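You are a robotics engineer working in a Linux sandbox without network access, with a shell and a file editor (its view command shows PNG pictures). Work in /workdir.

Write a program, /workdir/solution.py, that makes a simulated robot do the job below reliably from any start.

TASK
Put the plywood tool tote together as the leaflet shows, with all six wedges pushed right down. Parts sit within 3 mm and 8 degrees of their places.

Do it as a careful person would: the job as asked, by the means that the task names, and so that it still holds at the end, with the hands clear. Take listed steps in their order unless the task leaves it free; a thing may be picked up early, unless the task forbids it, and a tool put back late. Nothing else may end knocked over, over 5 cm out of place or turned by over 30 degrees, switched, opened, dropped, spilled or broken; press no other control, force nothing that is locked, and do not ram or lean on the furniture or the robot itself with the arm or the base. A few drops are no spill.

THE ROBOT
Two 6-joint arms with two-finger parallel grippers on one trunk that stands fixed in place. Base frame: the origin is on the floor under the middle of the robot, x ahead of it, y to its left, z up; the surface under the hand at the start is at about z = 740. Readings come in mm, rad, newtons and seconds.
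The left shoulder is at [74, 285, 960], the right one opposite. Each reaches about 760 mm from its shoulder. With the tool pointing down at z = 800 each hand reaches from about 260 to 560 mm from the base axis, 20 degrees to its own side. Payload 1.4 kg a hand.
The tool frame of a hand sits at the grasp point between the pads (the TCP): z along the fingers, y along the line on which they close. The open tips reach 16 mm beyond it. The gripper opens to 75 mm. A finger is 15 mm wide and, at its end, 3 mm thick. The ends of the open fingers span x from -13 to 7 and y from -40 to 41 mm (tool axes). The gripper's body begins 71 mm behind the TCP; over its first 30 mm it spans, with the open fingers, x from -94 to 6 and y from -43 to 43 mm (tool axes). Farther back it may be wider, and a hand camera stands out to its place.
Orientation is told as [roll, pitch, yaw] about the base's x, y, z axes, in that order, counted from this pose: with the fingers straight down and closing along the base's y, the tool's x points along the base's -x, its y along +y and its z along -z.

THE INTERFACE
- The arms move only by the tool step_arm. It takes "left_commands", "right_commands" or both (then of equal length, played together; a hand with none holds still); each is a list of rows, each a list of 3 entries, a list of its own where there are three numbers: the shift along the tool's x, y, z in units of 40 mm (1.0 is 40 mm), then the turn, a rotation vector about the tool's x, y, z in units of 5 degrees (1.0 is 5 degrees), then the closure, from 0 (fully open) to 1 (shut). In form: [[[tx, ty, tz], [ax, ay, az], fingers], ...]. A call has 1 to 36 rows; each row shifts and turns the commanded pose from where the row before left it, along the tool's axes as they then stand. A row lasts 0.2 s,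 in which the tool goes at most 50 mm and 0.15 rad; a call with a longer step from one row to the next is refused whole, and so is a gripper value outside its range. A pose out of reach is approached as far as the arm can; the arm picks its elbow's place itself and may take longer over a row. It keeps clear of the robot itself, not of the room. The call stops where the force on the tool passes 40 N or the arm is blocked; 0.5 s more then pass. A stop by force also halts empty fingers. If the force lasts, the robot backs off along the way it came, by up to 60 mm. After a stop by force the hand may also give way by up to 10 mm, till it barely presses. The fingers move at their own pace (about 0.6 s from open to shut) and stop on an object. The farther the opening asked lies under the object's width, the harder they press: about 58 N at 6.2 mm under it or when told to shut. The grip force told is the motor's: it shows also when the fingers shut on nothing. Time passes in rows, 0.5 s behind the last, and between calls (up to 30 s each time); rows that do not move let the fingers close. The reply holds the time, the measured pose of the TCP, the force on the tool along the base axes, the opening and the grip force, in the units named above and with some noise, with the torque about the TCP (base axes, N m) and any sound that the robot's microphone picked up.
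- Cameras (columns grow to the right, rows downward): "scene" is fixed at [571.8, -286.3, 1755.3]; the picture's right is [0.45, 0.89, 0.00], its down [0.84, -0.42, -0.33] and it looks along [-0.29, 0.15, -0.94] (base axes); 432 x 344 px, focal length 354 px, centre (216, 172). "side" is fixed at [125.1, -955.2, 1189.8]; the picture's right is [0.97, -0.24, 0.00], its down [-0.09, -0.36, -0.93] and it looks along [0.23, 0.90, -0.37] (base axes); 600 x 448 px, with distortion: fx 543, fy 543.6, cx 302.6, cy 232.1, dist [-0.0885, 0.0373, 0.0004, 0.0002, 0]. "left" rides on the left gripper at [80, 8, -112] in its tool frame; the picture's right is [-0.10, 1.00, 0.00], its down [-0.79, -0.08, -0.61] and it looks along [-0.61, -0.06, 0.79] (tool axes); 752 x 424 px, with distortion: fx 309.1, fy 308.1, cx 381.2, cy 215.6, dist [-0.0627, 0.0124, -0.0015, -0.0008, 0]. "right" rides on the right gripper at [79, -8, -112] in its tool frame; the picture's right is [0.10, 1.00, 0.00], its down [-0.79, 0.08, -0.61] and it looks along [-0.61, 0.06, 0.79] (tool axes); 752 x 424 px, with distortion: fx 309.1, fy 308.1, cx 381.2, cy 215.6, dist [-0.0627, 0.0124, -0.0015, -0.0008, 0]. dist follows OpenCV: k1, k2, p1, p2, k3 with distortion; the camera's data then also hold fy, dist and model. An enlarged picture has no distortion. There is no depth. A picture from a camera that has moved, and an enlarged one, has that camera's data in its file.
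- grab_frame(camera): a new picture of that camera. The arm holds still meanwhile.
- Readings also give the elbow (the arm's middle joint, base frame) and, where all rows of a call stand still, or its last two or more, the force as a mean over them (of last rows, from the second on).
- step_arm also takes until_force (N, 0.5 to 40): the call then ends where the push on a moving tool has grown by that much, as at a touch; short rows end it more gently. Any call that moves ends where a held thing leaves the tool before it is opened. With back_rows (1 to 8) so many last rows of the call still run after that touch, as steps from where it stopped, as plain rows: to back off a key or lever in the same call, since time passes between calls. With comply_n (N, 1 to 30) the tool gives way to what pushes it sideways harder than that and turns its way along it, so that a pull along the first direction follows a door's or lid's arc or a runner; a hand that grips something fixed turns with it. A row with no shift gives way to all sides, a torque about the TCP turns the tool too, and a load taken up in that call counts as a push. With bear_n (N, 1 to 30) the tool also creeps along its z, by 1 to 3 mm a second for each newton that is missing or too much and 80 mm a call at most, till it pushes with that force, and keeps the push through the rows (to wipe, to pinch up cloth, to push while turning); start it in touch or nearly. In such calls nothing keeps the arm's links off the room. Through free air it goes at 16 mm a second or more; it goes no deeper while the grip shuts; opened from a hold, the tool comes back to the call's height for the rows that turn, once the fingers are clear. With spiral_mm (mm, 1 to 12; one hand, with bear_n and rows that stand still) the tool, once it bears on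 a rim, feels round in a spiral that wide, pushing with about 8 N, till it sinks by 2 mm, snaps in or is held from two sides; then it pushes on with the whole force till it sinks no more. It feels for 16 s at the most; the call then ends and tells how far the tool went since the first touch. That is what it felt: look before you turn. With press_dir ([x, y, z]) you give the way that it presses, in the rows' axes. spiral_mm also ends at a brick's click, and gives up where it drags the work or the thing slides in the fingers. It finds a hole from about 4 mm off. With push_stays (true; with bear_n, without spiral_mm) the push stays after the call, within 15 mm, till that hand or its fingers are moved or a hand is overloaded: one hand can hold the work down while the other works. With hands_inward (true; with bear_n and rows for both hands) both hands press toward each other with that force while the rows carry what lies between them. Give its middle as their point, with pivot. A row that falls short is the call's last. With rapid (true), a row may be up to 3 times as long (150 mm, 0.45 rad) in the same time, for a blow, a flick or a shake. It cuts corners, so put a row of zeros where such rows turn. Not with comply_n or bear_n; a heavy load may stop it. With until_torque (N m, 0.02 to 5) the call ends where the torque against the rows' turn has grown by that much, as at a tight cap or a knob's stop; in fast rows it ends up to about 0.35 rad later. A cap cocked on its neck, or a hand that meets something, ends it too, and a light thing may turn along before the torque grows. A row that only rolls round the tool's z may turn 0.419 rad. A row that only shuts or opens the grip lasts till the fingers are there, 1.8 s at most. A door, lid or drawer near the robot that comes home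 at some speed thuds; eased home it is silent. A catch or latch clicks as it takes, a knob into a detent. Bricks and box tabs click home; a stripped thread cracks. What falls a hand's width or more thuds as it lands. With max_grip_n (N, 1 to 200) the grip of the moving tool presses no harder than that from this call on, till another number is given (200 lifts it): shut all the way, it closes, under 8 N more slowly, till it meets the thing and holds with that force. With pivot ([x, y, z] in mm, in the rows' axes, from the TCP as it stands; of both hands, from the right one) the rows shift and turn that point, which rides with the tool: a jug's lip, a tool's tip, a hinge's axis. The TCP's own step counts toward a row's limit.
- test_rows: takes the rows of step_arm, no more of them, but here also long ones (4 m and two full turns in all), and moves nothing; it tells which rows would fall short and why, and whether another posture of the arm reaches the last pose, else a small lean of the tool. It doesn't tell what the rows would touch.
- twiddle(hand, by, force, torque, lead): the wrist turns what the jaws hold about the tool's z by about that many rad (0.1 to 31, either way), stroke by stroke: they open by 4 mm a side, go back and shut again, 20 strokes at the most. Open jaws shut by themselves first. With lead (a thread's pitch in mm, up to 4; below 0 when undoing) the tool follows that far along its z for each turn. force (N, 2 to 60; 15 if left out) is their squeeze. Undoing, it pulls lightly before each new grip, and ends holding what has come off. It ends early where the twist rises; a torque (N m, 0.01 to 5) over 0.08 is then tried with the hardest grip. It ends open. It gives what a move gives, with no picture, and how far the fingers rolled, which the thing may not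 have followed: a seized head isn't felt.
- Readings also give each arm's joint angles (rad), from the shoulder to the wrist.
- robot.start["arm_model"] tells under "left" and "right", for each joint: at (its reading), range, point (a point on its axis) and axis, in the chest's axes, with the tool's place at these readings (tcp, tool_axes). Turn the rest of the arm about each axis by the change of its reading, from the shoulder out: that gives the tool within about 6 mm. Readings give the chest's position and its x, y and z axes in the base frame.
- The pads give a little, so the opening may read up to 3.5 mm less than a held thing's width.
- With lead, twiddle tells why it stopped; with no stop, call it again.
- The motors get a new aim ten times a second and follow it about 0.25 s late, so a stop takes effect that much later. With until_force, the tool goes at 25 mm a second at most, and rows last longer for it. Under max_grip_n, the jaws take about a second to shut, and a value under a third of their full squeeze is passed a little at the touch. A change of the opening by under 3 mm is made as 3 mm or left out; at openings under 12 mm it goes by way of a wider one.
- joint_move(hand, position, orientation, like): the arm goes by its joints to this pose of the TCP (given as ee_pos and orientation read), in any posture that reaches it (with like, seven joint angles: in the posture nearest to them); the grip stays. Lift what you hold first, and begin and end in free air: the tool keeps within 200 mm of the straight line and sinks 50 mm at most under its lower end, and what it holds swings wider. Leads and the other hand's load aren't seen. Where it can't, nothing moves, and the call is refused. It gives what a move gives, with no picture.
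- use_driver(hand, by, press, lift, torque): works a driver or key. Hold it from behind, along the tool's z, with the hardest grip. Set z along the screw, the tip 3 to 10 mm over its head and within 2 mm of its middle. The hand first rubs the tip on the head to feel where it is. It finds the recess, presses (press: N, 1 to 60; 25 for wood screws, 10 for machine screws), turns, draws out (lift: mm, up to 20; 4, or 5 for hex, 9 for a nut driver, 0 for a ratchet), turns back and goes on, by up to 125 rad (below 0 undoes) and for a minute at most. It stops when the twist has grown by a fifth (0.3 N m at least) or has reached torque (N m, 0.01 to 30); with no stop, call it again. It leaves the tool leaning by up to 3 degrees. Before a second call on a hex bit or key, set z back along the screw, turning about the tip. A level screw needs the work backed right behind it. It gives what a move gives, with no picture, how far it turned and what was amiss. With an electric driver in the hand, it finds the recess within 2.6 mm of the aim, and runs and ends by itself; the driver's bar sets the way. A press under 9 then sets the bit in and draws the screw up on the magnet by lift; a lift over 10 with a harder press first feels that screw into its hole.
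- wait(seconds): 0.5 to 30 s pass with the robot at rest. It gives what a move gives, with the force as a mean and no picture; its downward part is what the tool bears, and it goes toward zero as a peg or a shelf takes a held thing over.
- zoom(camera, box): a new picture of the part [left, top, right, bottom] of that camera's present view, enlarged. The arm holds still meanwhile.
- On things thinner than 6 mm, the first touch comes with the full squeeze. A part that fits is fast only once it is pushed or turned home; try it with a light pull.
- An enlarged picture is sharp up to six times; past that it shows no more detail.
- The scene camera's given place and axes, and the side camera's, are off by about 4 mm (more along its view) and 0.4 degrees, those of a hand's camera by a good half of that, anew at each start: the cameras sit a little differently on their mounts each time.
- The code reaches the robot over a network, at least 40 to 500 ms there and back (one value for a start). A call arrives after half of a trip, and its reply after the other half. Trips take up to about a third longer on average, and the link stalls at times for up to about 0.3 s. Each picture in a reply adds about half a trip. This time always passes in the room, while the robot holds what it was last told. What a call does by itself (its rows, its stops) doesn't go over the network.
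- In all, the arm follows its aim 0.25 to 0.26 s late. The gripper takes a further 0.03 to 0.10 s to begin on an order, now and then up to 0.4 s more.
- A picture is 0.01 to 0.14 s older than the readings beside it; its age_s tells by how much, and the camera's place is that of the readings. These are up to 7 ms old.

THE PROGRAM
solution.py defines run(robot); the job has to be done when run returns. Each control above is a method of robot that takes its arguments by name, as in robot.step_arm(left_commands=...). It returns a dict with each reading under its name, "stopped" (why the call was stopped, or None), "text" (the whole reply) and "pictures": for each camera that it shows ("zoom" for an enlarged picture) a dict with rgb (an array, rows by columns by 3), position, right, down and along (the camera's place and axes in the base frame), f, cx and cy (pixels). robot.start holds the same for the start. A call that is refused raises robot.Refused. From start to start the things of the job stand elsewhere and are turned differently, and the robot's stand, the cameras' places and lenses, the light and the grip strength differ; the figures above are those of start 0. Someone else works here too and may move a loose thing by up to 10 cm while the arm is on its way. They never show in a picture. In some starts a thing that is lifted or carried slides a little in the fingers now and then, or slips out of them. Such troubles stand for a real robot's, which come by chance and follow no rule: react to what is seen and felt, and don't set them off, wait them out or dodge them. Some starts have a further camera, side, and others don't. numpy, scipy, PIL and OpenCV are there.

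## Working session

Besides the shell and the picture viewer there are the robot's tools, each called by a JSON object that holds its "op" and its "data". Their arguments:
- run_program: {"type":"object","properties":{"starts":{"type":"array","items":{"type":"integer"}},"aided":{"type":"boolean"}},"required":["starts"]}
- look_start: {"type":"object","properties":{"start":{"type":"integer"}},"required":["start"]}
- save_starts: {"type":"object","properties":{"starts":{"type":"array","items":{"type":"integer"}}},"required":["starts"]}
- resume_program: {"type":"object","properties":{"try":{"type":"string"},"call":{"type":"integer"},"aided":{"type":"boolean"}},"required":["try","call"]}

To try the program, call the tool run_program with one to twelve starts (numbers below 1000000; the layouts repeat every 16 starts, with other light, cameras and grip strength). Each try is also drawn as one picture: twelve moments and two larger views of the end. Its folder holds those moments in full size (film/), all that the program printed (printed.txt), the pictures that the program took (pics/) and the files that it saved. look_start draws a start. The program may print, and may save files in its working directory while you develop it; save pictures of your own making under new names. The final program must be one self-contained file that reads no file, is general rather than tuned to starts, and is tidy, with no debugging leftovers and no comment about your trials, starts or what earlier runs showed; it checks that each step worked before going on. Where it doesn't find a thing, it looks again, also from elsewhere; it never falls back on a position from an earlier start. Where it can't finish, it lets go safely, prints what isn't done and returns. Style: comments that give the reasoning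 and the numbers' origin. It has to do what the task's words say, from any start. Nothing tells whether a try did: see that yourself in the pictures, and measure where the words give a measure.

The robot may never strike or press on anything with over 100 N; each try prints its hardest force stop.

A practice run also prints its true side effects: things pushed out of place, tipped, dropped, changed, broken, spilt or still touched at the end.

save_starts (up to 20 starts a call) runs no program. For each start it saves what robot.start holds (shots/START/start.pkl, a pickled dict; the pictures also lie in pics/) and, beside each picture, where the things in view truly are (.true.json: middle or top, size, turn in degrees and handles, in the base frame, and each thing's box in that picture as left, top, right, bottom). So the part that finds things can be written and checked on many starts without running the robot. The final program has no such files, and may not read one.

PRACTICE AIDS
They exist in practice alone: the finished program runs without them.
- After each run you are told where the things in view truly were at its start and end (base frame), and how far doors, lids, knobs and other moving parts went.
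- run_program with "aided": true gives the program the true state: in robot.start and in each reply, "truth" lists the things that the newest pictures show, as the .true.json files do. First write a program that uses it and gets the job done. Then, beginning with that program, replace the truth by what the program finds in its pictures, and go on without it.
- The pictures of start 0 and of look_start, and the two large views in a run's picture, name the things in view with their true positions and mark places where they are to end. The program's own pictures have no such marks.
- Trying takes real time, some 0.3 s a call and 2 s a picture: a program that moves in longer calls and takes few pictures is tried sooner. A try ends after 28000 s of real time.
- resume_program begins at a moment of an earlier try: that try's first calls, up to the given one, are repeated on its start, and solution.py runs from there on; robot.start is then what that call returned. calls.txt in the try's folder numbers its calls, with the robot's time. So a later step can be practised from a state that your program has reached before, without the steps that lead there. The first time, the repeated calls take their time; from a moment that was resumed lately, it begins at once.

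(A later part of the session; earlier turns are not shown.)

```bash
cd /workdir && python dev/chk.py <<'EOF'
400: tote floor middle [375.0, -89.0, 758.0], turned -89.0 degrees; handle bar middle [375.0, -89.0, 866.0], turned -89.0 degrees; tote end middle [372.0, 16.0, 815.0], turned 1.0 degrees; tote side middle [319.0, -90.0, 803.0], turned -89.0 degrees; tote divider middle [373.0, -55.0, 803.0], turned 1.0 degrees; tote end middle [377.0, -194.0, 815.0], turned 1.0 degrees; tote side middle [430.0, -87.0, 803.0], turned 91.0 degrees; tote divider middle [375.0, -123.0, 803.0], turned 1.0 degrees; wedge middle [408.0, -204.0, 778.0], turned -89.0 degrees; wedge middle [377.0, -205.0, 876.0], turned -89.0 degrees; wedge middle [343.0, 27.0, 778.0], turned 91.0 degrees; wedge middle [347.0, -206.0, 778.0], turned -89.0 degrees; wedge middle [402.0, 28.0, 778.0], turned -89.0 degrees; wedge middle [372.0, 27.0, 876.0], turned -89.0 degrees
401: tote floor middle [402.0, -9.0, 758.0], turned -89.0 degrees; handle bar middle [402.0, -7.0, 866.0], turned -89.0 degrees; tote end middle [400.0, 97.0, 815.0], turned 1.0 degrees; tote side middle [346.0, -9.0, 803.0], turned -89.0 degrees; tote divider middle [401.0, 26.0, 803.0], turned 1.0 degrees; tote end middle [403.0, -112.0, 815.0], turned 1.0 degrees; tote side middle [457.0, -7.0, 803.0], turned 91.0 degrees; tote divider middle [402.0, -42.0, 803.0], turned 1.0 degrees; wedge middle [404.0, -123.0, 876.0], turned 91.0 degrees; wedge middle [370.0, 107.0, 778.0], turned 91.0 degrees; wedge middle [434.0, -124.0, 778.0], turned -89.0 degrees; wedge middle [400.0, 108.0, 876.0], turned -90.0 degrees; wedge middle [374.0, -125.0, 778.0], turned 91.0 degrees; wedge middle [429.0, 108.0, 778.0], turned 91.0 degrees
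402: tote floor middle [491.0, 12.0, 758.0], turned -89.0 degrees; handle bar middle [490.0, 14.0, 866.0], turned -89.0 degrees; tote end middle [489.0, 117.0, 815.0], turned 1.0 degrees; tote side middle [546.0, 13.0, 803.0], turned -89.0 degrees; tote divider middle [490.0, 46.0, 803.0], turned 1.0 degrees; tote end middle [492.0, -92.0, 815.0], turned 1.0 degrees; tote side middle [435.0, 11.0, 803.0], turned 91.0 degrees; tote divider middle [491.0, -22.0, 803.0], turned 1.0 degrees; wedge middle [459.0, 128.0, 778.0], turned -90.0 degrees; wedge middle [519.0, 129.0, 778.0], turned 91.0 degrees; wedge middle [491.0, -102.0, 876.0], turned -89.0 degrees; wedge middle [463.0, -104.0, 778.0], turned -89.0 degrees; wedge middle [522.0, -104.0, 778.0], turned -89.0 degrees; wedge middle [488.0, 130.0, 876.0], turned -90.0 degrees
403: tote floor middle [364.0, 12.0, 758.0], turned 90.0 degrees; handle bar middle [363.0, 11.0, 866.0], turned -90.0 degrees; tote end middle [363.0, 116.0, 815.0], turned 0.0 degrees; tote side middle [418.0, 12.0, 803.0], turned -90.0 degrees; tote divider middle [362.0, 45.0, 803.0], turned 0.0 degrees; tote end middle [364.0, -93.0, 815.0], turned 0.0 degrees; tote side middle [307.0, 11.0, 803.0], turned 90.0 degrees; tote divider middle [363.0, -23.0, 803.0], turned 0.0 degrees; wedge middle [393.0, 128.0, 778.0], turned 90.0 degrees; wedge middle [333.0, 128.0, 778.0], turned 90.0 degrees; wedge middle [364.0, -105.0, 876.0], turned -90.0 degrees; wedge middle [394.0, -104.0, 778.0], turned -90.0 degrees; wedge middle [362.0, 127.0, 876.0], turned -90.0 degrees; wedge middle [334.0, -105.0, 778.0], turned -90.0 degrees
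404: tote floor middle [524.0, 17.0, 758.0], turned -88.0 degrees; handle bar middle [524.0, 19.0, 866.0], turned -88.0 degrees; tote end middle [520.0, 122.0, 815.0], turned 2.0 degrees; tote side middle [468.0, 15.0, 803.0], turned -88.0 degrees; tote divider middle [522.0, 51.0, 803.0], turned 2.0 degrees; tote end middle [527.0, -87.0, 815.0], turned 2.0 degrees; tote side middle [579.0, 19.0, 803.0], turned 92.0 degrees; tote divider middle [525.0, -17.0, 803.0], turned 2.0 degrees; wedge middle [490.0, 132.0, 778.0], turned 92.0 degrees; wedge middle [550.0, 134.0, 778.0], turned 92.0 degrees; wedge middle [519.0, 135.0, 876.0], turned -87.0 degrees; wedge middle [528.0, -97.0, 876.0], turned -88.0 degrees; wedge middle [558.0, -98.0, 778.0], turned -88.0 degrees; wedge middle [499.0, -100.0, 778.0], turned -88.0 degrees
405: tote floor middle [400.0, 58.0, 758.0], turned -91.0 degrees; handle bar middle [399.0, 57.0, 866.0], turned -91.0 degrees; tote end middle [401.0, 163.0, 815.0], turned -1.0 degrees; tote side middle [455.0, 57.0, 803.0], turned -91.0 degrees; tote divider middle [399.0, 92.0, 803.0], turned -1.0 degrees; tote end middle [398.0, -47.0, 815.0], turned -1.0 degrees; tote side middle [344.0, 58.0, 803.0], turned 89.0 degrees; tote divider middle [399.0, 24.0, 803.0], turned -1.0 degrees; wedge middle [431.0, 173.0, 778.0], turned -91.0 degrees; wedge middle [401.0, 174.0, 876.0], turned -91.0 degrees; wedge middle [371.0, 174.0, 778.0], turned 89.0 degrees; wedge middle [397.0, -59.0, 876.0], turned -91.0 degrees; wedge middle [369.0, -58.0, 778.0], turned -91.0 degrees; wedge middle [428.0, -59.0, 778.0], turned 90.0 degrees
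406: tote floor middle [400.0, -64.0, 758.0], turned 89.0 degrees; handle bar middle [399.0, -65.0, 866.0], turned -91.0 degrees; tote end middle [401.0, 41.0, 815.0], turned -1.0 degrees; tote side middle [344.0, -63.0, 803.0], turned -91.0 degrees; tote divider middle [400.0, -29.0, 803.0], turned -1.0 degrees; tote end middle [398.0, -169.0, 815.0], turned -1.0 degrees; tote side middle [455.0, -65.0, 803.0], turned 89.0 degrees; tote divider middle [398.0, -97.0, 803.0], turned -1.0 degrees; wedge middle [372.0, 53.0, 778.0], turned -91.0 degrees; wedge middle [401.0, 51.0, 876.0], turned -91.0 degrees; wedge middle [368.0, -179.0, 778.0], turned 89.0 degrees; wedge middle [431.0, 52.0, 778.0], turned -91.0 degrees; wedge middle [397.0, -181.0, 876.0], turned 89.0 degrees; wedge middle [427.0, -180.0, 778.0], turned -91.0 degrees
407: tote floor middle [508.0, 58.0, 758.0], turned 91.0 degrees; handle bar middle [507.0, 58.0, 866.0], turned -89.0 degrees; tote end middle [506.0, 162.0, 815.0], turned 1.0 degrees; tote side middle [452.0, 57.0, 803.0], turned -89.0 degrees; tote divider middle [507.0, 92.0, 803.0], turned 1.0 degrees; tote end middle [509.0, -47.0, 815.0], turned 1.0 degrees; tote side middle [563.0, 59.0, 803.0], turned 91.0 degrees; tote divider middle [508.0, 24.0, 803.0], turned 1.0 degrees; wedge middle [536.0, 175.0, 778.0], turned -89.0 degrees; wedge middle [476.0, 174.0, 778.0], turned -89.0 degrees; wedge middle [508.0, -58.0, 876.0], turned -89.0 degrees; wedge middle [505.0, 174.0, 876.0], turned -89.0 degrees; wedge middle [540.0, -58.0, 778.0], turned -89.0 degrees; wedge middle [480.0, -59.0, 778.0], turned -89.0 degrees
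408: tote floor middle [507.0, -82.0, 758.0], turned 89.0 degrees; handle bar middle [507.0, -83.0, 866.0], turned -91.0 degrees; tote end middle [510.0, 22.0, 815.0], turned -1.0 degrees; tote side middle [452.0, -81.0, 803.0], turned -91.0 degrees; tote divider middle [508.0, -48.0, 803.0], turned -1.0 degrees; tote end middle [506.0, -188.0, 815.0], turned -1.0 degrees; tote side middle [563.0, -84.0, 803.0], turned 89.0 degrees; tote divider middle [506.0, -116.0, 803.0], turned -1.0 degrees; wedge middle [480.0, 34.0, 778.0], turned 89.0 degrees; wedge middle [509.0, 33.0, 876.0], turned -90.0 degrees; wedge middle [539.0, 33.0, 778.0], turned -91.0 degrees; wedge middle [505.0, -199.0, 876.0], turned -91.0 degrees; wedge middle [535.0, -199.0, 778.0], turned -91.0 degrees; wedge middle [476.0, -198.0, 778.0], turned -91.0 degrees
409: tote floor middle [441.0, 89.0, 758.0], turned -90.0 degrees; handle bar middle [441.0, 88.0, 866.0], turned -90.0 degrees; tote end middle [441.0, 194.0, 815.0], turned 0.0 degrees; tote side middle [496.0, 89.0, 803.0], turned -90.0 degrees; tote divider middle [440.0, 123.0, 803.0], turned 0.0 degrees; tote end middle [441.0, -15.0, 815.0], turned 0.0 degrees; tote side middle [385.0, 89.0, 803.0], turned 90.0 degrees; tote divider middle [440.0, 55.0, 803.0], turned 0.0 degrees; wedge middle [410.0, 206.0, 778.0], turned -90.0 degrees; wedge middle [470.0, 206.0, 778.0], turned -90.0 degrees; wedge middle [441.0, 205.0, 876.0], turned -90.0 degrees; wedge middle [411.0, -27.0, 778.0], turned -90.0 degrees; wedge middle [471.0, -27.0, 778.0], turned -90.0 degrees; wedge middle [441.0, -28.0, 876.0], turned 90.0 degrees
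410: tote floor middle [491.0, -17.0, 758.0], turned -92.0 degrees; handle bar middle [490.0, -17.0, 866.0], turned -92.0 degrees; tote end middle [494.0, 87.0, 815.0], turned -1.0 degrees; tote side middle [546.0, -19.0, 803.0], turned 89.0 degrees; tote divider middle [492.0, 17.0, 803.0], turned -2.0 degrees; tote end middle [488.0, -122.0, 815.0], turned -2.0 degrees; tote side middle [435.0, -16.0, 803.0], turned -91.0 degrees; tote divider middle [490.0, -51.0, 803.0], turned -2.0 degrees; wedge middle [524.0, 98.0, 778.0], turned -91.0 degrees; wedge middle [465.0, 100.0, 778.0], turned 88.0 degrees; wedge middle [487.0, -133.0, 876.0], turned -92.0 degrees; wedge middle [493.0, 98.0, 876.0], turned -92.0 degrees; wedge middle [518.0, -134.0, 778.0], turned 88.0 degrees; wedge middle [459.0, -132.0, 778.0], turned -91.0 degrees
411: tote floor middle [506.0, 3.0, 758.0], turned -88.0 degrees; handle bar middle [506.0, 3.0, 866.0], turned -88.0 degrees; tote end middle [503.0, 107.0, 815.0], turned 2.0 degrees; tote side middle [450.0, 1.0, 803.0], turned -88.0 degrees; tote divider middle [505.0, 37.0, 803.0], turned 2.0 degrees; tote end middle [509.0, -102.0, 815.0], turned 2.0 degrees; tote side middle [561.0, 5.0, 803.0], turned 92.0 degrees; tote divider middle [506.0, -31.0, 803.0], turned 2.0 degrees; wedge middle [473.0, 119.0, 778.0], turned -88.0 degrees; wedge middle [533.0, 120.0, 778.0], turned 92.0 degrees; wedge middle [539.0, -112.0, 778.0], turned -89.0 degrees; wedge middle [510.0, -113.0, 876.0], turned -89.0 degrees; wedge middle [502.0, 119.0, 876.0], turned -88.0 degrees; wedge middle [480.0, -114.0, 778.0], turned 92.0 degrees
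EOF
grep -n "not where it should be" -B22 -A6 src/*.py | sed -n 1,140p
```

```text
400 seats filled 13 of 13; worst mm 1.3 (tote divider) worst deg 0.0 worst z 0.0
401 seats filled 13 of 13; worst mm 2.0 (handle bar) worst deg 1.0 worst z 0.0
402 seats filled 13 of 13; worst mm 2.6 (wedge) worst deg 1.0 worst z 0.0
403 seats filled 13 of 13; worst mm 2.0 (tote divider) worst deg 0.0 worst z 0.0
404 seats filled 13 of 13; worst mm 2.1 (wedge) worst deg 1.0 worst z 0.0
405 seats filled 13 of 13; worst mm 1.7 (tote divider) worst deg 1.0 worst z 0.0
406 seats filled 13 of 13; worst mm 1.8 (tote divider) worst deg 0.0 worst z 0.0
407 seats filled 13 of 13; worst mm 1.6 (wedge) worst deg 0.0 worst z 0.0
408 seats filled 13 of 13; worst mm 1.6 (tote end) worst deg 1.0 worst z 0.0
409 seats filled 13 of 13; worst mm 1.3 (tote divider) worst deg 0.0 worst z 0.0
410 seats filled 13 of 13; worst mm 1.4 (wedge) worst deg 1.0 worst z 0.0
411 seats filled 13 of 13; worst mm 1.1 (tote divider) worst deg 1.0 worst z 0.0
src/j_work.py-33-        from each guess (a pose on its parent and its looseness). Later ones have to do clearly better; the second
src/j_work.py-34-        is tried only if the first isn't good, and the rest only if both are poor."""
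src/j_work.py-35-        part.local, basis = guesses[0]
src/j_work.py-36-        fit = self.fit(pictures, {part: basis}, 3)
src/j_work.py-37-        best = joint = (fit.seen(part)[1] + 0.03, part.local)
src/j_work.py-38-        held = any(arm.held is part for arm in self.arms)
src/j_work.py-39-        for k, (part.local, looseness) in enumerate(guesses):
src/j_work.py-40-            count, share = Fit(pictures, [part], self.hiders(), {part: looseness}, 4).seen(part)
src/j_work.py-41-            possible = count > 0.6 * fit.seen(part)[0] and (not held or is_pinched(part))
src/j_work.py-42-            best = max(best, (share * possible - 0.07 * min(k, 2), part.local), key=lambda b: b[0])
src/j_work.py-43-            if k < 2 and (best[0] > 0.8 - 0.2 * k or fit.seen(part)[0] < 12):
src/j_work.py-44-                break
src/j_work.py-45-        part.local = best[1]
src/j_work.py-46-        return fit if best is joint else self.fit(pictures, {part: basis / 3}, 1)
src/j_work.py-47-
src/j_work.py-48-    def is_plausible(self, fit, bodies):
src/j_work.py-49-        """Where things are right, 60 % or more of their edges are found, and elsewhere some 30 %."""
src/j_work.py-50-        count, share = fit.seen(*bodies)
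src/j_work.py-51-        return count < 12 or share > 0.42
src/j_work.py-52-
src/j_work.py-53-    def check_seen(self, fit, bodies, name):
src/j_work.py-54-        if not self.is_plausible(fit, bodies):
src/j_work.py:55:            raise Trouble(f"the {name} is not where it should be")
src/j_work.py-56-
src/j_work.py-57-    def sight(self, arm, part, whole):
src/j_work.py-58-        """Places the hand and a part that it is about to take."""
src/j_work.py-59-        play = ((0.6, 0.4, 0.3), (1, 1, 2)) if part.shape is WEDGE else ((1, 0.3, 0), (0.1, 0, 0.2))
src/j_work.py-60-        free = {part: loose(*play, part.T)} if part.parent and part.home is None else {}
src/j_work.py-61-        if part is arm.other.held:      # it may have sagged in those fingers
src/j_work.py-62-            free = {part: self.in_hand(arm.other, 3 if whole else 1)}
src/j_work.py-63-        fit = self.fit(self.views(arm, part, [], None, whole, self.picture), free, 3)
src/j_work.py-64-        if not self.is_plausible(fit, [part]):
src/j_work.py-65-            self.doubted.add(part)
src/j_work.py-66-            if part.shape is WEDGE:
src/j_work.py-67-                self.lose(part)
src/j_work.py:68:            raise Trouble(f"the {part.name} is not where it should be")
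src/j_work.py-69-
src/j_work.py-70-    def in_hand(self, arm, slip):
src/j_work.py-71-        """How a held part may lie between the pads: it slides by slip mm and swings about the fingertips.
src/j_work.py-72-        The bar, held by two edges, may also have rolled a little."""
src/j_work.py-73-        part, tips = arm.held, apply(arm.hand.T, FINGERTIP * Z)
src/j_work.py-74-        basis = loose((slip, 0.3, slip), (0.6, 1.5 * slip, 0.7), arm.hand.T, tips - part.T[:3, 3])
```

View /workdir/runs/054_start411/film.png

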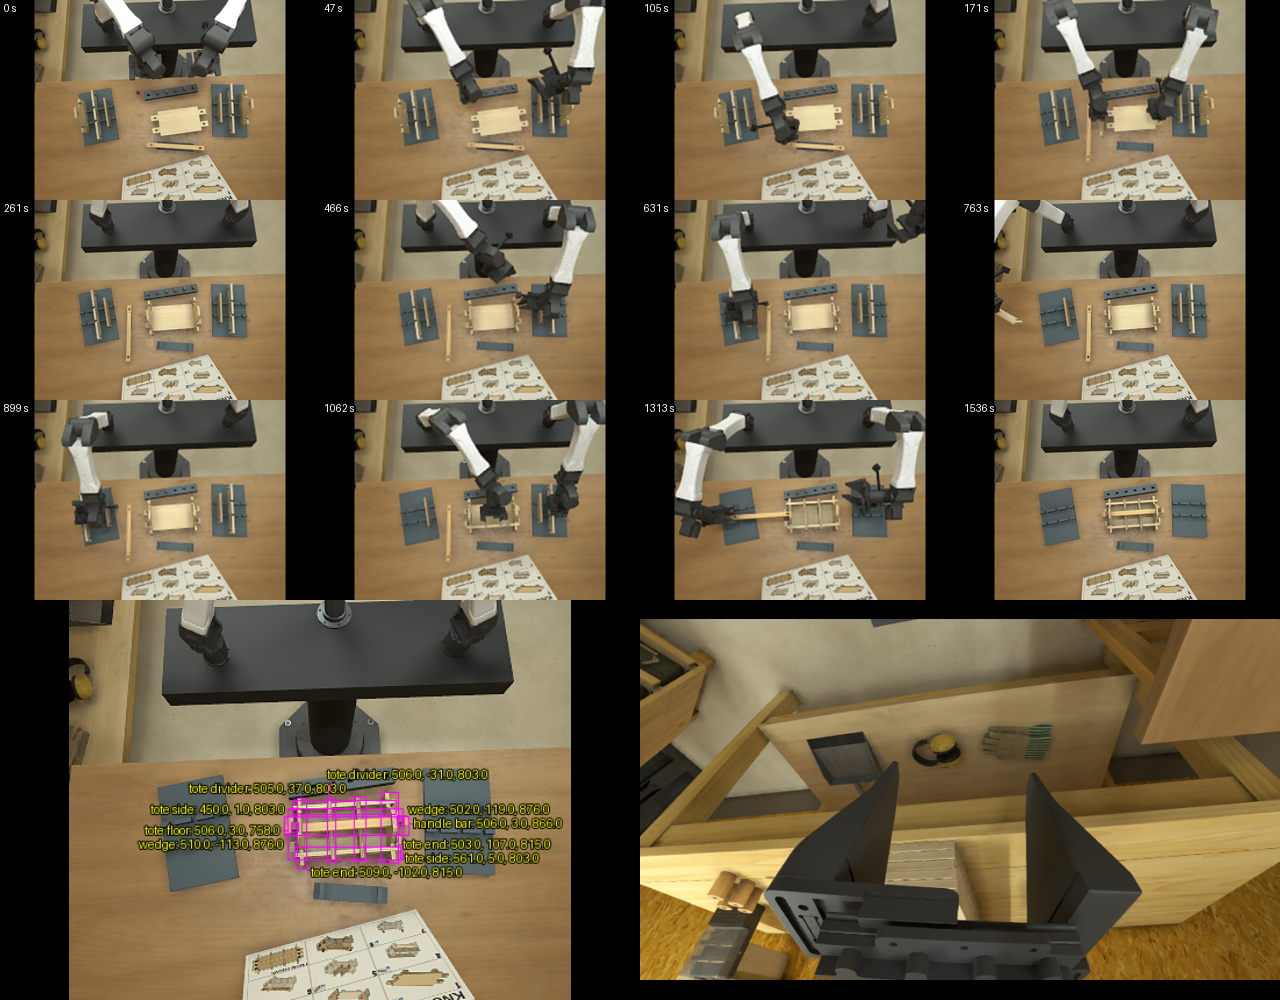

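```bash
cd /workdir && cat src/k_job.py
```

```text
# ---------------------------------------------------------------------------
# Finding again what has been moved or dropped
# ---------------------------------------------------------------------------

class Finder(Worker):
    def close_views(self, points):
        """Close pictures of the points: from above, and then from each free hand."""
        yield self.picture(self.scene, points, 60)
        for arm in sorted(self.arms, key=lambda a: -a.sign * points[:, 1].mean()):
            try:
                if not arm.held:
                    self.hand_view(arm, points, 200)
                    yield self.picture(arm.camera, points, 60)
            except Trouble:
                pass

    def is_there(self, part):
        local, stands = part.local, part.parent is not None and part.parent.shape in (HOLDER, REST)
        for picture in self.close_views(apply(part.T, part.shape.outline)):
            fit = self.place([picture], part, [(local, on_table(6, 2))]) if stands else self.fit([picture])
            count, share = fit.seen(part)
            if count >= 25 and not 0.4 < share < 0.6:
                return share > 0.5
        return True

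    def find_in_seat(self, part):
        """Looks whether a part that has gone from beside an open seat has dropped into it, or part of the way."""
        seats = [seat for step in self.steps for seat in step if seat.shape is part.shape and not seat.part]
        gaps = [norm((seat.at()[:3, 3] - part.T[:3, 3]) * (1, 1, 0.5)) - seat.depth for seat in seats]
        if min(gaps, default=np.inf) > 30:
            return False
        seat = seats[np.argmin(gaps)]
        way, before = seat.facing(part), part.T
        guesses = [before] + [way.at(short) for short in np.arange(0, min(seat.depth, 60), 8)]
        points = np.vstack([apply(T, part.shape.outline) for T in (before, way.at())])
        for picture in itertools.islice(self.close_views(points), 1, None):
            found, basis = [], loose(1.2 + 2.5 * np.abs(way.direction()), 3)
            for part.T in guesses:
                fit = Fit([picture], [part], self.hiders() + [part], {part: basis}, 3)
                if fit.agrees([part], 25, 0.65) and offsets(part, way)[0].max() < seat.depth:
                    found.append((fit.score, part.T))
            if found:
                part.T = max(found, key=lambda f: f[0])[1]
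                part.ride_on(seat.on)
                self.things.append(part)
                seat.part, seat.tries = part, 0
                return True
        part.T = before
        return False

    def resting(self, shape, T, eye):
        """The pose T, brought along the line of sight from the eye till it first touches something."""
        ray = unit(apply(T, shape.middle) - eye)
        poses = np.array([shifted(T, mm * ray) for mm in range(-180, 120, 3)])
        room = clearance(carried(poses, shape.outline), np.zeros(len(shape.outline)), self.things).min(1)
        return poses[(room < 0).argmax()]

    def fallen_poses(self, picture, part, point, reach):
        """The poses near the point at which the picture best shows the part, lying at any slant or standing."""
        shape, eye, hiders = part.shape, picture.camera.T[:3, 3], self.hiders()
        known = np.zeros(picture.size[::-1], np.uint8)
        pixels, _, span = Fit([picture], self.things, hiders, {}, 0)._points(picture)[:3]
        cv2.polylines(known, np.stack([pixels - span / 2, pixels + span / 2], 1).round().astype(np.int32), False, 1,
                      max(round(2 * GRID * picture.f[0] / norm(point - eye)), 1))
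        found = []
        for T in slanted_places(picture, shape, point, reach, known):
            for roll in [0, np.pi / 2][:1 + (shape is BAR)]:
                part.T = self.resting(shape, T @ pose(R=rot(X * roll)), eye)
                for share in (1, 0.4):
                    middle = apply(part.T, shape.middle)
                    basis = loose((3, 3, 15), (7, 7, 2), turn_onto(Z, eye - middle), middle - part.T[:3, 3])
                    fit = Fit([picture], [part], hiders + [part], {part: share * basis}, 2)
                found += [(fit.score, part.T)] if fit.agrees([part], 50, 0.55) else []
        upright = pose(-shape.low[2] * Z)
        standing = likely_places(picture, [(shape, upright)], self.around(point, reach), (0, np.pi), 8)
        standing = [T @ upright for T in standing if self.is_vacant(shape, T @ upright)]
        return [T for _, T in sorted(found, key=lambda f: -f[0])[:3]] + standing[:2]

    def rate_pose(self, part, pictures):
        """Fits the part to pictures from several sides. Returns the score, or 0 unless two of them bear it out."""
        hiders, cameras = self.things + [part], {picture.camera: loose(0.7, 0.15) for picture in pictures}
        for share in (1, 0.3):
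            basis = loose(6, 4, None, part.T[:3, :3] @ part.shape.middle)
            fit = Fit(pictures, [part], hiders, {part: share * basis, **cameras}, 3)
            T = part.T
            shares = [Fit([p], [part], hiders, {part: loose(0.3, 0.1)}, 1).agrees([part], 25, 0.6) for p in pictures]
            fit.undo()
            part.T = T
        say("    cand", apply(T, part.shape.middle).round(), T[:3, 1].round(2), fit.seen(part), shares, round(fit.score))
        return fit.score * (sum(shares) >= 2 and fit.agrees([part], 80, 0.6) and self.is_vacant(part.shape, T))

    def find_fallen(self, part):
        """Looks for a panel or the bar round where it was last known, from above and with each free hand."""
        shape, last = part.shape, part.T
        point = np.r_[apply(last, shape.middle)[:2], TABLE + 40]
        slots = [] if shape is BAR else [seat.at() for seat in self.places_to_lay(shape)[0]]
        pictures = [self.overview().fixed()]
        for reach in (180, 330):
            guesses = self.fallen_poses(pictures[0], part, point, reach)
            aim = apply(guesses[0], shape.middle) if guesses else point
            for arm in [arm for arm in self.arms if not arm.held]:
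                try:
                    pictures.append(self.hand_view(arm, aim + box(-90, 90, -90, 90, 0, 0), 290, 130).fixed())
                    guesses += self.fallen_poses(pictures[-1], part, point, reach)
                except Trouble:
                    pass
            # It may have dropped back into its holder.
            guesses += [T for T in slots if norm(T[:2, 3] - point[:2]) < 70]
            score, T = max(((self.rate_pose(part, pictures), part.T) for part.T in guesses),
                           key=lambda r: r[0], default=(0, last))
            if score > 0:
                # The bar is alike either way up.
                part.T = T @ pose(R=rot(X * np.pi * (shape is BAR and T[2, 2] < 0)))
                self.level_out(part)
                self.things.append(part)
                return
        part.T = last
        raise Trouble(f"the {part.name} is not to be seen")

    def level_out(self, part):
        """A part that is found within 5 degrees and 4 mm of lying on the bare table does so."""
        axis = np.abs(part.T[2, :3]).argmax()
        up, middle = part.T[:3, axis] * np.sign(part.T[2, axis]), apply(part.T, part.shape.middle)
        sunk = middle[2] - TABLE - (part.shape.high - part.shape.middle)[axis]
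        if angle_between(up, Z) < 5 * DEG and abs(sunk) < 4:
            part.T = twisted(part.T, np.r_[-sunk * Z, rotvec(turn_onto(up, Z))], middle)

    def find_again(self, root, overview):
        """Puts a thing on the table, with all that it carries, where it now is. Returns whether it was seen."""
        group = [root] + [thing for thing in self.group(root) if thing is not root]
        zoom = self.picture(self.scene, corners_of(group), 60)
        fit = self.fit([zoom], {root: on_table(3, 1.5)})
        if fit.seen(*group)[0] >= 30 and not fit.agrees(group, 30, 0.5) and not fit.agrees([root], 30, 0.6):
            near, far = self.around(root.T[:3, 3], 130), self.around(root.T[:3, 3], 300)
            turns = heading(root.T) + np.array([-70, 70]) * DEG
            views = itertools.chain([(overview, near), (overview, far)], ((p, far) for p in self.hand_views(near, 165)))
            zoom = next(filter(None, (self.spot(picture, group, area, turns) for picture, area in views)), None)
        if zoom and root is self.block:     # its holes repeat, so it fits nearly as well one hole off
            places = [root.T @ pose(X * k * np.diff(BLOCK_HOLES)[0]) for k in (0, -1, 1)]
            root.T = max(((Fit([zoom], [root], self.hiders(), {root: on_table(2, 1)}).score, root.T)
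                          for root.T in places), key=lambda r: r[0])[1]
        return bool(zoom)

    def take_stock(self):
        overview = self.overview()
        unseen = [root for root in [self.floor, self.block, self.rest] + self.of(HOLDER)
                  if not self.find_again(root, overview)]
        for part in [thing for thing in self.things if thing in self.doubted and thing.shape in GRASPS]:
            if part is not self.floor and not any(arm.held is part for arm in self.arms) and not self.is_there(part):
                say("LOST", part.name, part.T[:3, 3].round())
                self.lose(part)
        while self.missing:
            part = self.missing[0]
            if part.shape is WEDGE:     # the search for one may have turned up another as well
                count = 7 - sum(other.shape is WEDGE for other in self.missing)
                if len(self.of(WEDGE)) < count and not self.find_in_seat(part):
                    self.find_wedges(part.T[:3, 3], count)
            elif not self.find_in_seat(part):
                self.find_fallen(part)
            say("FOUND", self.things[-1].name, self.things[-1].T[:3, 3].round(), self.things[-1].T[2, :3].round(1))
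            self.missing.pop(0)
        self.doubted = set()
        for root in unseen:     # a fallen part may have hidden it
            if not self.find_again(root, self.overview()) and root is self.floor:
                raise Trouble("the floor is not to be seen")


# ---------------------------------------------------------------------------
# The whole job
# ---------------------------------------------------------------------------

# Taking and setting in 13 parts, with changes of grip, makes some 40 steps; these limits only end work
# that gets nowhere.
MOST_STEPS, MOST_TROUBLES, MOST_IN_A_ROW, MOST_SLIDES = 200, 25, 4, 8


class Job(Finder):
    upset = 0       # steps that have gone wrong in a row
    troubles = 0    # and in all
    slides = 0      # how often the tote has been slid

    def take_next(self):
        move = self.first_move(self.tidying_move)
        if not move and not self.fallen_panels() and self.slide_tote():
            return
        move = move or self.first_move(self.clearing_move, self.building_move)
        if not move and self.slide_tote(0.2):
            return
        move = move or self.building_move(0.9)      # the last resort leaves next to no margin
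        if not move:
            raise Trouble(f"no hand can bring a {self.open_seats()[0].kind} to its place")
        part, seat, _, arm, grasp, way = move
        say("=====", seat.kind, seat.at()[:3, 3].round(), "part", part.T[:3, 3].round(), arm.side, round(move[2], 1), *(("left", way.left, "ask", way.cost,
            "lean", round(angle_between((way.at() @ grasp["T"])[:3, 2], -Z) / DEG)) if way else ("PASS",)), "w", grasp["width"])
        arm.goal, arm.tries = seat, 0
        self.take(arm, part, grasp, 66 if part.parent is self.floor and part.shape is not WEDGE else 32)
        if way is None:
            self.pass_on(arm, [seat])

    def pass_on(self, arm, seats):
        """Passes the held part to the other hand, if that can bring it to one of the seats. Returns whether it has."""
        part, other = arm.held, arm.other
        meeting = part.shape is not WEDGE and seats and not other.held and self.meeting(arm, part, part.local, seats)
        if not meeting:
            return False
        q, grasp, other.goal = meeting
        say("  PASSING", forward(q, arm.foot)[0][:3, 3].round(), (q / DEG).round(), "w", grasp["width"])
        self.travel(arm, q)
        self.check_seen(self.watch(arm), [part], part.name)
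        arm.busy, other.tries = True, arm.tries
        self.close_on(other, part, grasp)
        part.parent, part.local = other.hand, other.lie
        other.held, other.way_out = part, None
        self.release(arm)
        self.watch(other, slip=2)
        self.park(arm)
        return True

    def lay_anywhere(self, arm):
        """Lowers the held part onto a clear patch of the table, as flat as may be, lets go and looks for it anew."""
        part = arm.held
        lies = WEDGE_LIES if part.shape is WEDGE else LIES[part.shape]
        spots = self.clearings(part.shape, lies[-1:]) @ (*part.shape.middle, 1)
        hands = self.downward(900, 75)
        corners = carried(hands, apply(part.local, part.shape.corners))
        hands[:, :2, 3] = np.resize(spots, (len(hands), 4))[:, :2] - corners.mean(1)[:, :2]
        hands[:, 2, 3] = TABLE + 2 - corners[..., 2].min(1)
        wide = arm.grasp["width"] + arm.grasp["gape"]
        stages = [(hands, wide), (shifted(hands, 50 * Z), wide), (backed(hands, arm.grasp["depth"] + 15), wide)]
        costs = self.rate(arm, stages, self.obstacles(arm, other=False), 0.3) + np.ptp(corners[..., 2], axis=1) / 60
        if costs.min() == np.inf:
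            raise Trouble(f"the {part.name} can't be put anywhere")
        say("LAY ANYWHERE", hands[costs.argmin()][:3, 3].round())
        self.travel(arm, arm.angles(shifted(hands[costs.argmin()], 50 * Z)))
        must(arm.line(hands[costs.argmin()], 6, 0.6))
        arm.relax()
        self.lose(part)
        self.release(arm)
        self.take_stock()

    def tick_off(self, seat):
        """Notes that a part is right in. Driving a wedge draws the floor along by some mm, and an
        end that has none stays behind; so that has to be looked at again."""
        seat.part.home, seat.tries = seat.facing(seat.part).local, 0
        for end in self.steps[0] if seat in self.steps[1] else []:
            if end.part and not self.is_wedged(end):
                end.part.home = None

    def set_down(self, arm):
        """Puts what the arm holds into the seat that it is meant for or, failing that, where it can be taken anew."""
        part, arm.tries = arm.held, arm.tries + 1
        if arm.goal.kind == "wedge" and (arm.tries == 3 or arm.goal not in self.open_seats()):
            arm.tries = max(arm.tries, 3)
            # The bar or an end may have slid over the hole.
            for seat in self.steps[4] if arm.goal.on is self.bar else self.steps[0]:
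                if seat.part:
                    seat.part.home = None
        places = self.places_to_lay(part.shape)
        options = [[arm.goal]] * (arm.tries <= 2) + (places if arm.tries <= 3 else places[::-1]) * (arm.tries <= 6)
        in_joint = arm.goal.part is part and offsets(part, arm.goal.facing(part))[0].min() < arm.goal.depth
        options = [[arm.goal]] if in_joint else options     # carrying it off would drag the tote along
        tried = ((seat, self.bring(arm, seat)) for seat in itertools.chain(*options))
        seat, way = next((pair for pair in tried if pair[1]), (None, None))
        if not way and in_joint:
            part.ride_on(self.floor)
            self.release(arm)
            raise Trouble(f"the {part.name} can't be pushed right in")
        if not way:
            if arm.tries > 4 or not any(self.pass_on(arm, seats) for seats in options):
                self.lay_anywhere(arm)
            return
        say("  way", way.kind, "left", way.left, "ask", way.cost)
        arm.failures.append(way.at() @ inv(part.local))     # till it has worked
        try:
            eyes = self.feed(arm, way)
            arm.failures.pop()
        except Trouble:
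            # A part that is in its joint would drag the tote along if it were drawn out; it is let go and pressed home.
            if not (arm.has_hold() and way.depth and offsets(part, way)[0].min() < way.gates[-1] - 5):
                raise
            arm.relax()
            eyes = []
        part.ride_on(way.on if way.on.shape else None)
        for other in itertools.chain(*self.steps):
            if other is seat:
                seat.part, seat.tries = part, seat.tries * (seat.part is part)
            elif other.part is part:
                other.part = None
        self.release(arm)
        right_in = self.inspect(arm, part, seat, eyes)
        self.withdraw(arm.other)
        if seat.part and right_in and not (way.left and part.shape is WEDGE):      # that one hasn't been pushed yet
            self.tick_off(seat)
        if seat.kind == "block" and not right_in and offsets(part, seat.facing(part))[0].max() > 4:
            self.inspect(self.press(part, seat, 4), part, seat)

    def drive_home(self, seat):
        """Works on a part that is in its seat but not right in. If that is of no use, it is taken out again."""
        part, seat.tries = seat.part, seat.tries + 1
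        sideways = seat.kind in ("end", "bar")
        if seat.tries > len(seat.pushes) and not sideways:
            seat.part = None
        elif self.inspect(None if sideways else self.press(part, seat, seat.pushes[seat.tries - 1]), part, seat):
            self.tick_off(seat)
        elif seat.kind == "bar":
            self.centre_bar(seat)
        elif seat.kind == "end":
            plan = self.plan([part], [seat], 0.6).get((part, seat))
            if plan is None or seat.tries > 6:
                raise Trouble("an end can't be pushed right on")
            _, arm, grasp, _ = plan
            arm.goal, arm.tries = seat, 0
            self.take(arm, part, grasp, 0)

    def centre_bar(self, seat):
        """Draws the bar, which lies in both windows, to the middle of the tote."""
        bar, middle = self.bar, seat.facing(self.bar).local
        bar.local = bar.home = shifted(middle, X * bar.local[0, 3])
        cost, *handle = self.best_handle([bar], [pose(-bar.home[0, 3] * self.floor.T[:3, 0])], self.group(bar))
        if cost == np.inf or seat.tries > 6:
            raise Trouble("the bar can't be brought to the middle")
        arm = handle[0]
        say("CENTRE BAR", bar.home[0, 3].round(1), arm.side, round(cost, 1), apply(handle[2]["T"], FINGERTIP * Z).round(), handle[2]["width"])
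        with self.handling(*handle):
            along = self.floor.T[:3, 0]
            goal = shifted(arm.hand.T, -bar.home[0, 3] * along)
            must(arm.settle(goal, lambda: abs((arm.hand.T - goal)[:3, 3] @ along) / 0.7))
            bar.local, bar.home = middle, None      # it is looked at once more
            arm.relax()

    def slide_tote(self, gain=None):
        """Slides the tote to where it suits the hands better. Returns whether there was such a move."""
        # Most is gained before the ends go on.
        gain = gain or (2.5 if any(seat.part for seat in self.steps[0]) else 1.0)
        move = self.slides < MOST_SLIDES and self.sliding_move(gain)
        if not move:
            return False
        arm, part, grasp, goal = move
        self.slides += 1
        with self.handling(arm, part, grasp):
            grip = inv(self.floor.T) @ arm.hand.T
            stopped = arm.line(goal @ grip, 6, 0.6, 3)
            arm.relax()
            self.floor.T = twisted(self.floor.T, difference(arm.hand.T @ inv(grip), self.floor.T) * FLAT)
        must(stopped)
        self.take_stock()
        return True

    def regroup(self):
        """Gets the hands out of the work and looks at the whole bench again."""
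        for arm in self.arms:
            if arm.held and arm.gap < 4:
                part, arm.held = arm.held, None
                self.lose(part)
                arm.set_opening(10)     # the robot may stop one more call for what has left the fingers
            elif arm.held and not arm.has_hold():       # it has turned in the fingers, and is only laid down
                arm.grasp["width"], arm.tries = arm.gap + 1, 3
        for arm in sorted(self.arms, key=lambda a: a.held is None):
            self.withdraw(arm)
        for arm in self.arms:
            if arm.held:
                self.examine(arm)
        self.take_stock()
        # A held part's grip was chosen for where the tote lay.
        if any(arm.held and arm.goal.on is self.floor for arm in self.arms):
            self.slide_tote()

    def review(self):
        """A last look at the tote from either side. Returns whether every part is still in its place."""
        for arm in self.arms:
            points = corners_of(self.group(self.floor))
            self.hand_view(arm, points[arm.sign * (points[:, 1] - self.floor.T[1, 3]) > 0], 240)
        self.doubted &= set(self.group(self.floor))
        if self.doubted:
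            say("DOUBTED", [(t.name, t.T[:3, 3].round()) for t in self.doubted])
            self.take_stock()
        return not self.open_seats()

    def step(self):
        """Does the next thing that there is to do. Returns whether the tote is finished."""
        holding = [arm for arm in self.arms if arm.held]
        unfinished = [seat for seat in self.open_seats() if seat.part]
        if not self.steps:
            self.survey()
            self.steps = self.seats()
        elif self.upset:
            self.regroup()
        elif holding:
            self.set_down(holding[0])
        elif unfinished:
            self.drive_home(unfinished[0])
        elif not self.open_seats():
            return self.review()
        elif self.doubted:
            say("DOUBTED", [(t.name, t.T[:3, 3].round()) for t in self.doubted])
            self.regroup()
        else:
            self.take_next()
        return False

    def attempt(self, action):
        """Runs the action and notes whether it has gone wrong; a fit that breaks down counts as that, too."""
        try:
            result, self.upset = action(), 0
            return result
        except (Trouble, self.robot.Refused, ValueError) as trouble:
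            say("TROUBLE", trouble)
            print(f"Hitch: {trouble}.")
            self.upset, self.troubles = self.upset + 1, self.troubles + 1
            return None

    def stand_down(self):
        """Lays down what is still held, and takes the hands away."""
        for arm in self.arms * 3:
            self.attempt(lambda: self.withdraw(arm))
            if arm.held and arm.gap > 4:
                arm.tries = max(arm.tries, 3)
                self.attempt(lambda: self.set_down(arm))
        for arm in self.arms:
            if arm.held:        # no place will take it: it is lowered onto whatever is under it
                points, bodies = corners_of([arm.held]), self.obstacles(arm)
                drop = next(mm for mm in range(0, 900, 2)
                            if clearance(points[None] - mm * Z, np.zeros(len(points)), bodies).min() < 3)
                self.attempt(lambda: arm.line(shifted(arm.hand.T, -drop * Z), 6))
                arm.held.ride_on(None)
                arm.held = None
                self.attempt(lambda: arm.set_opening(75))
        for arm in self.arms * 2:
            self.attempt(lambda: self.park(arm, 105))

    def work(self):
        finished = False
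        for _ in range(MOST_STEPS):
            finished = self.attempt(self.step)
            if finished or self.upset >= MOST_IN_A_ROW or self.troubles >= MOST_TROUBLES:
                break
        self.stand_down()
        if finished:
            print("The tote is together and all six wedges are down.")
        else:
            left = [seat.kind for step in self.steps for seat in step if not seat.is_done()]
            left = [kind for k, kind in enumerate(left) if kind != "bar" or "bar" in left[:k]]
            print(f"Not done: {', '.join(left) or ('the last check' if self.steps else 'finding the parts')}.")


def run(robot):
    Job(robot).work()
```

```bash
cd /workdir && cat dev/pm.py | head -30; ls runs/054_start411/pics | wc -l; awk 'NR>=330 && NR<=620' runs/054_start411/calls.txt | cut -c1-110 | awk '{printf "%s | ", $0; if (NR%3==0) print ""}' | head -110
```

```text
import sys, os, json, numpy as np
run=sys.argv[1]; a,b=int(sys.argv[2]),int(sys.argv[3])
calls=[l.split() for l in open(f'runs/{run}/calls.txt')]
pics=sorted([p for p in os.listdir(f'runs/{run}/pics') if p.endswith('.png') and not p.startswith('000')], key=lambda p:int(p.split('_')[0]))
k=0
for c in calls:
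    s=''
    if c[-1] in('grab_frame','zoom'):
        p=pics[k]; k+=1
        j=json.load(open(f'runs/{run}/pics/'+p[:-3]+'json')) if os.path.exists(f'runs/{run}/pics/'+p[:-3]+'json') else {}
        s=f"{p} {j.get('position')} {j.get('along')}"
    if a<=int(c[0])<=b: print(*c,s)
1042
330 524.5 s zoom | 331 524.7 s zoom | 332 530.0 s step_arm | 
333 533.4 s step_arm | 334 538.1 s step_arm | 335 538.2 s grab_frame | 
336 538.4 s zoom | 337 538.7 s zoom | 338 539.0 s zoom | 
339 539.3 s zoom | 340 539.6 s zoom | 341 544.8 s step_arm | 
342 544.9 s grab_frame | 343 545.1 s zoom | 344 547.4 s step_arm | 
345 553.1 s step_arm | 346 553.2 s grab_frame | 347 553.6 s grab_frame | 
348 553.8 s zoom | 349 554.0 s zoom | 350 557.3 s step_arm | 
351 557.4 s zoom | 352 557.6 s zoom | 353 560.3 s step_arm | 
354 562.5 s step_arm | 355 564.7 s step_arm | 356 564.9 s zoom | 
357 565.1 s zoom | 358 567.7 s step_arm | 359 567.9 s zoom | 
360 568.0 s zoom | 361 570.7 s step_arm | 362 570.8 s zoom | 
363 571.0 s zoom | 364 573.2 s step_arm | 365 577.9 s step_arm | 
366 578.0 s zoom | 367 578.2 s zoom | 368 580.6 s step_arm | 
369 580.8 s zoom | 370 581.0 s zoom | 371 582.9 s step_arm | 
372 583.0 s zoom | 373 583.2 s zoom | 374 584.6 s step_arm | 
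375 585.6 s step_arm | 376 587.1 s step_arm | 377 587.2 s zoom | 
378 587.4 s zoom | 379 590.5 s step_arm | 380 592.4 s step_arm | 
381 597.7 s step_arm | 382 597.8 s zoom | 383 600.8 s step_arm | 
384 602.3 s step_arm | 385 604.1 s step_arm | 386 605.7 s step_arm | 
387 606.8 s step_arm | 388 608.2 s step_arm | 389 608.3 s zoom | 
390 611.0 s step_arm | 391 615.4 s step_arm | 392 615.5 s grab_frame | 
393 617.7 s step_arm | 394 617.8 s grab_frame | 395 620.1 s step_arm | 
396 620.3 s grab_frame | 397 622.8 s step_arm | 398 622.9 s grab_frame | 
399 624.6 s step_arm | 400 626.6 s step_arm | 401 626.7 s grab_frame | 
402 630.6 s step_arm | 403 634.5 s step_arm | 404 634.6 s grab_frame | 
405 638.2 s step_arm | 406 638.4 s grab_frame | 407 638.6 s zoom | 
408 642.1 s step_arm | 409 645.6 s step_arm | 410 649.4 s step_arm | 
411 649.6 s grab_frame | 412 649.8 s zoom | 413 650.1 s zoom | 
414 650.4 s zoom | 415 650.6 s zoom | 416 651.0 s zoom | 
417 655.1 s step_arm | 418 655.2 s grab_frame | 419 662.0 s step_arm | 
420 662.1 s grab_frame | 421 662.3 s zoom | 422 666.8 s step_arm | 
423 670.2 s step_arm | 424 674.1 s step_arm | 425 674.2 s grab_frame | 
426 674.4 s zoom | 427 674.7 s zoom | 428 675.1 s zoom | 
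429 675.3 s zoom | 430 675.6 s zoom | 431 678.3 s step_arm | 
432 678.4 s grab_frame | 433 679.8 s step_arm | 434 679.9 s grab_frame | 
435 682.5 s step_arm | 436 684.7 s step_arm | 437 686.9 s step_arm | 
438 687.0 s grab_frame | 439 689.4 s step_arm | 440 689.5 s grab_frame | 
441 691.9 s step_arm | 442 692.0 s grab_frame | 443 694.4 s step_arm | 
444 694.5 s grab_frame | 445 695.7 s step_arm | 446 697.0 s step_arm | 
447 698.4 s step_arm | 448 698.5 s grab_frame | 449 701.2 s step_arm | 
450 702.5 s step_arm | 451 702.6 s grab_frame | 452 704.8 s step_arm | 
453 704.9 s grab_frame | 454 707.2 s step_arm | 455 709.4 s step_arm | 
456 709.5 s grab_frame | 457 712.1 s step_arm | 458 712.2 s grab_frame | 
459 713.9 s step_arm | 460 715.9 s step_arm | 461 716.0 s grab_frame | 
462 719.9 s step_arm | 463 720.0 s grab_frame | 464 725.8 s step_arm | 
465 726.0 s grab_frame | 466 726.1 s zoom | 467 729.7 s step_arm | 
468 733.2 s step_arm | 469 737.0 s step_arm | 470 737.2 s grab_frame | 
471 737.4 s zoom | 472 737.7 s zoom | 473 738.0 s zoom | 
474 738.3 s zoom | 475 738.6 s zoom | 476 742.6 s step_arm | 
477 742.8 s grab_frame | 478 750.1 s step_arm | 479 750.3 s grab_frame | 
480 750.5 s zoom | 481 755.8 s step_arm | 482 759.3 s step_arm | 
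483 763.2 s step_arm | 484 763.3 s grab_frame | 485 763.5 s zoom | 
486 763.8 s zoom | 487 764.1 s zoom | 488 764.4 s zoom | 
489 764.7 s zoom | 490 765.0 s zoom | 491 770.2 s step_arm | 
492 770.3 s grab_frame | 493 770.6 s zoom | 494 773.4 s step_arm | 
495 773.5 s grab_frame | 496 774.8 s step_arm | 497 775.0 s grab_frame | 
498 777.5 s step_arm | 499 777.6 s grab_frame | 500 780.0 s step_arm | 
501 780.1 s grab_frame | 502 782.3 s step_arm | 503 782.4 s grab_frame | 
504 783.5 s step_arm | 505 784.5 s step_arm | 506 786.0 s step_arm | 
507 786.1 s grab_frame | 508 787.9 s step_arm | 509 788.0 s grab_frame | 
510 790.0 s step_arm | 511 790.1 s grab_frame | 512 792.5 s step_arm | 
513 794.7 s step_arm | 514 796.9 s step_arm | 515 797.0 s grab_frame | 
516 799.6 s step_arm | 517 799.7 s grab_frame | 518 801.3 s step_arm | 
519 803.4 s step_arm | 520 803.5 s grab_frame | 521 806.5 s step_arm | 
522 810.4 s step_arm | 523 810.5 s grab_frame | 524 814.1 s step_arm | 
525 814.2 s grab_frame | 526 814.4 s zoom | 527 818.1 s step_arm | 
528 821.5 s step_arm | 529 825.5 s step_arm | 530 825.6 s grab_frame | 
531 825.8 s zoom | 532 826.2 s zoom | 533 826.5 s zoom | 
534 826.8 s zoom | 535 827.1 s zoom | 536 831.2 s step_arm | 
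537 831.3 s grab_frame | 538 839.5 s step_arm | 539 839.6 s grab_frame | 
540 839.8 s zoom | 541 846.0 s step_arm | 542 849.4 s step_arm | 
543 853.3 s step_arm | 544 853.4 s grab_frame | 545 853.6 s zoom | 
546 854.0 s zoom | 547 854.3 s zoom | 548 854.6 s zoom | 
549 854.9 s zoom | 550 857.5 s step_arm | 551 857.7 s grab_frame | 
552 859.2 s step_arm | 553 859.3 s grab_frame | 554 861.9 s step_arm | 
555 864.2 s step_arm | 556 866.4 s step_arm | 557 866.5 s grab_frame | 
558 868.9 s step_arm | 559 869.0 s grab_frame | 560 871.2 s step_arm | 
561 871.3 s grab_frame | 562 873.3 s step_arm | 563 873.5 s grab_frame | 
564 874.6 s step_arm | 565 875.6 s step_arm | 566 877.1 s step_arm | 
567 877.2 s grab_frame | 568 879.7 s step_arm | 569 881.0 s step_arm | 
570 881.1 s grab_frame | 571 883.3 s step_arm | 572 883.4 s grab_frame | 
573 885.8 s step_arm | 574 888.0 s step_arm | 575 890.2 s step_arm | 
576 890.4 s grab_frame | 577 892.9 s step_arm | 578 895.1 s step_arm | 
579 897.3 s step_arm | 580 897.5 s grab_frame | 581 899.1 s step_arm | 
582 901.1 s step_arm | 583 901.3 s grab_frame | 584 905.1 s step_arm | 
585 905.2 s grab_frame | 586 913.7 s step_arm | 587 915.1 s step_arm | 
588 915.2 s grab_frame | 589 915.5 s zoom | 590 922.2 s step_arm | 
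591 925.6 s step_arm | 592 929.5 s step_arm | 593 929.7 s grab_frame | 
594 929.9 s zoom | 595 930.2 s zoom | 596 930.6 s zoom | 
597 930.8 s zoom | 598 931.2 s zoom | 599 935.3 s step_arm | 
600 935.4 s grab_frame | 601 942.8 s step_arm | 602 943.0 s grab_frame | 
603 943.1 s zoom | 604 948.3 s step_arm | 605 951.8 s step_arm | 
606 955.6 s step_arm | 607 955.8 s grab_frame | 608 956.0 s zoom | 
609 956.3 s zoom | 610 956.6 s zoom | 611 956.9 s zoom | 
612 957.2 s zoom | 613 959.9 s step_arm | 614 960.1 s grab_frame | 
615 961.4 s step_arm | 616 961.6 s grab_frame | 617 964.1 s step_arm | 
618 966.4 s step_arm | 619 966.5 s grab_frame | 620 968.9 s step_arm | 
```

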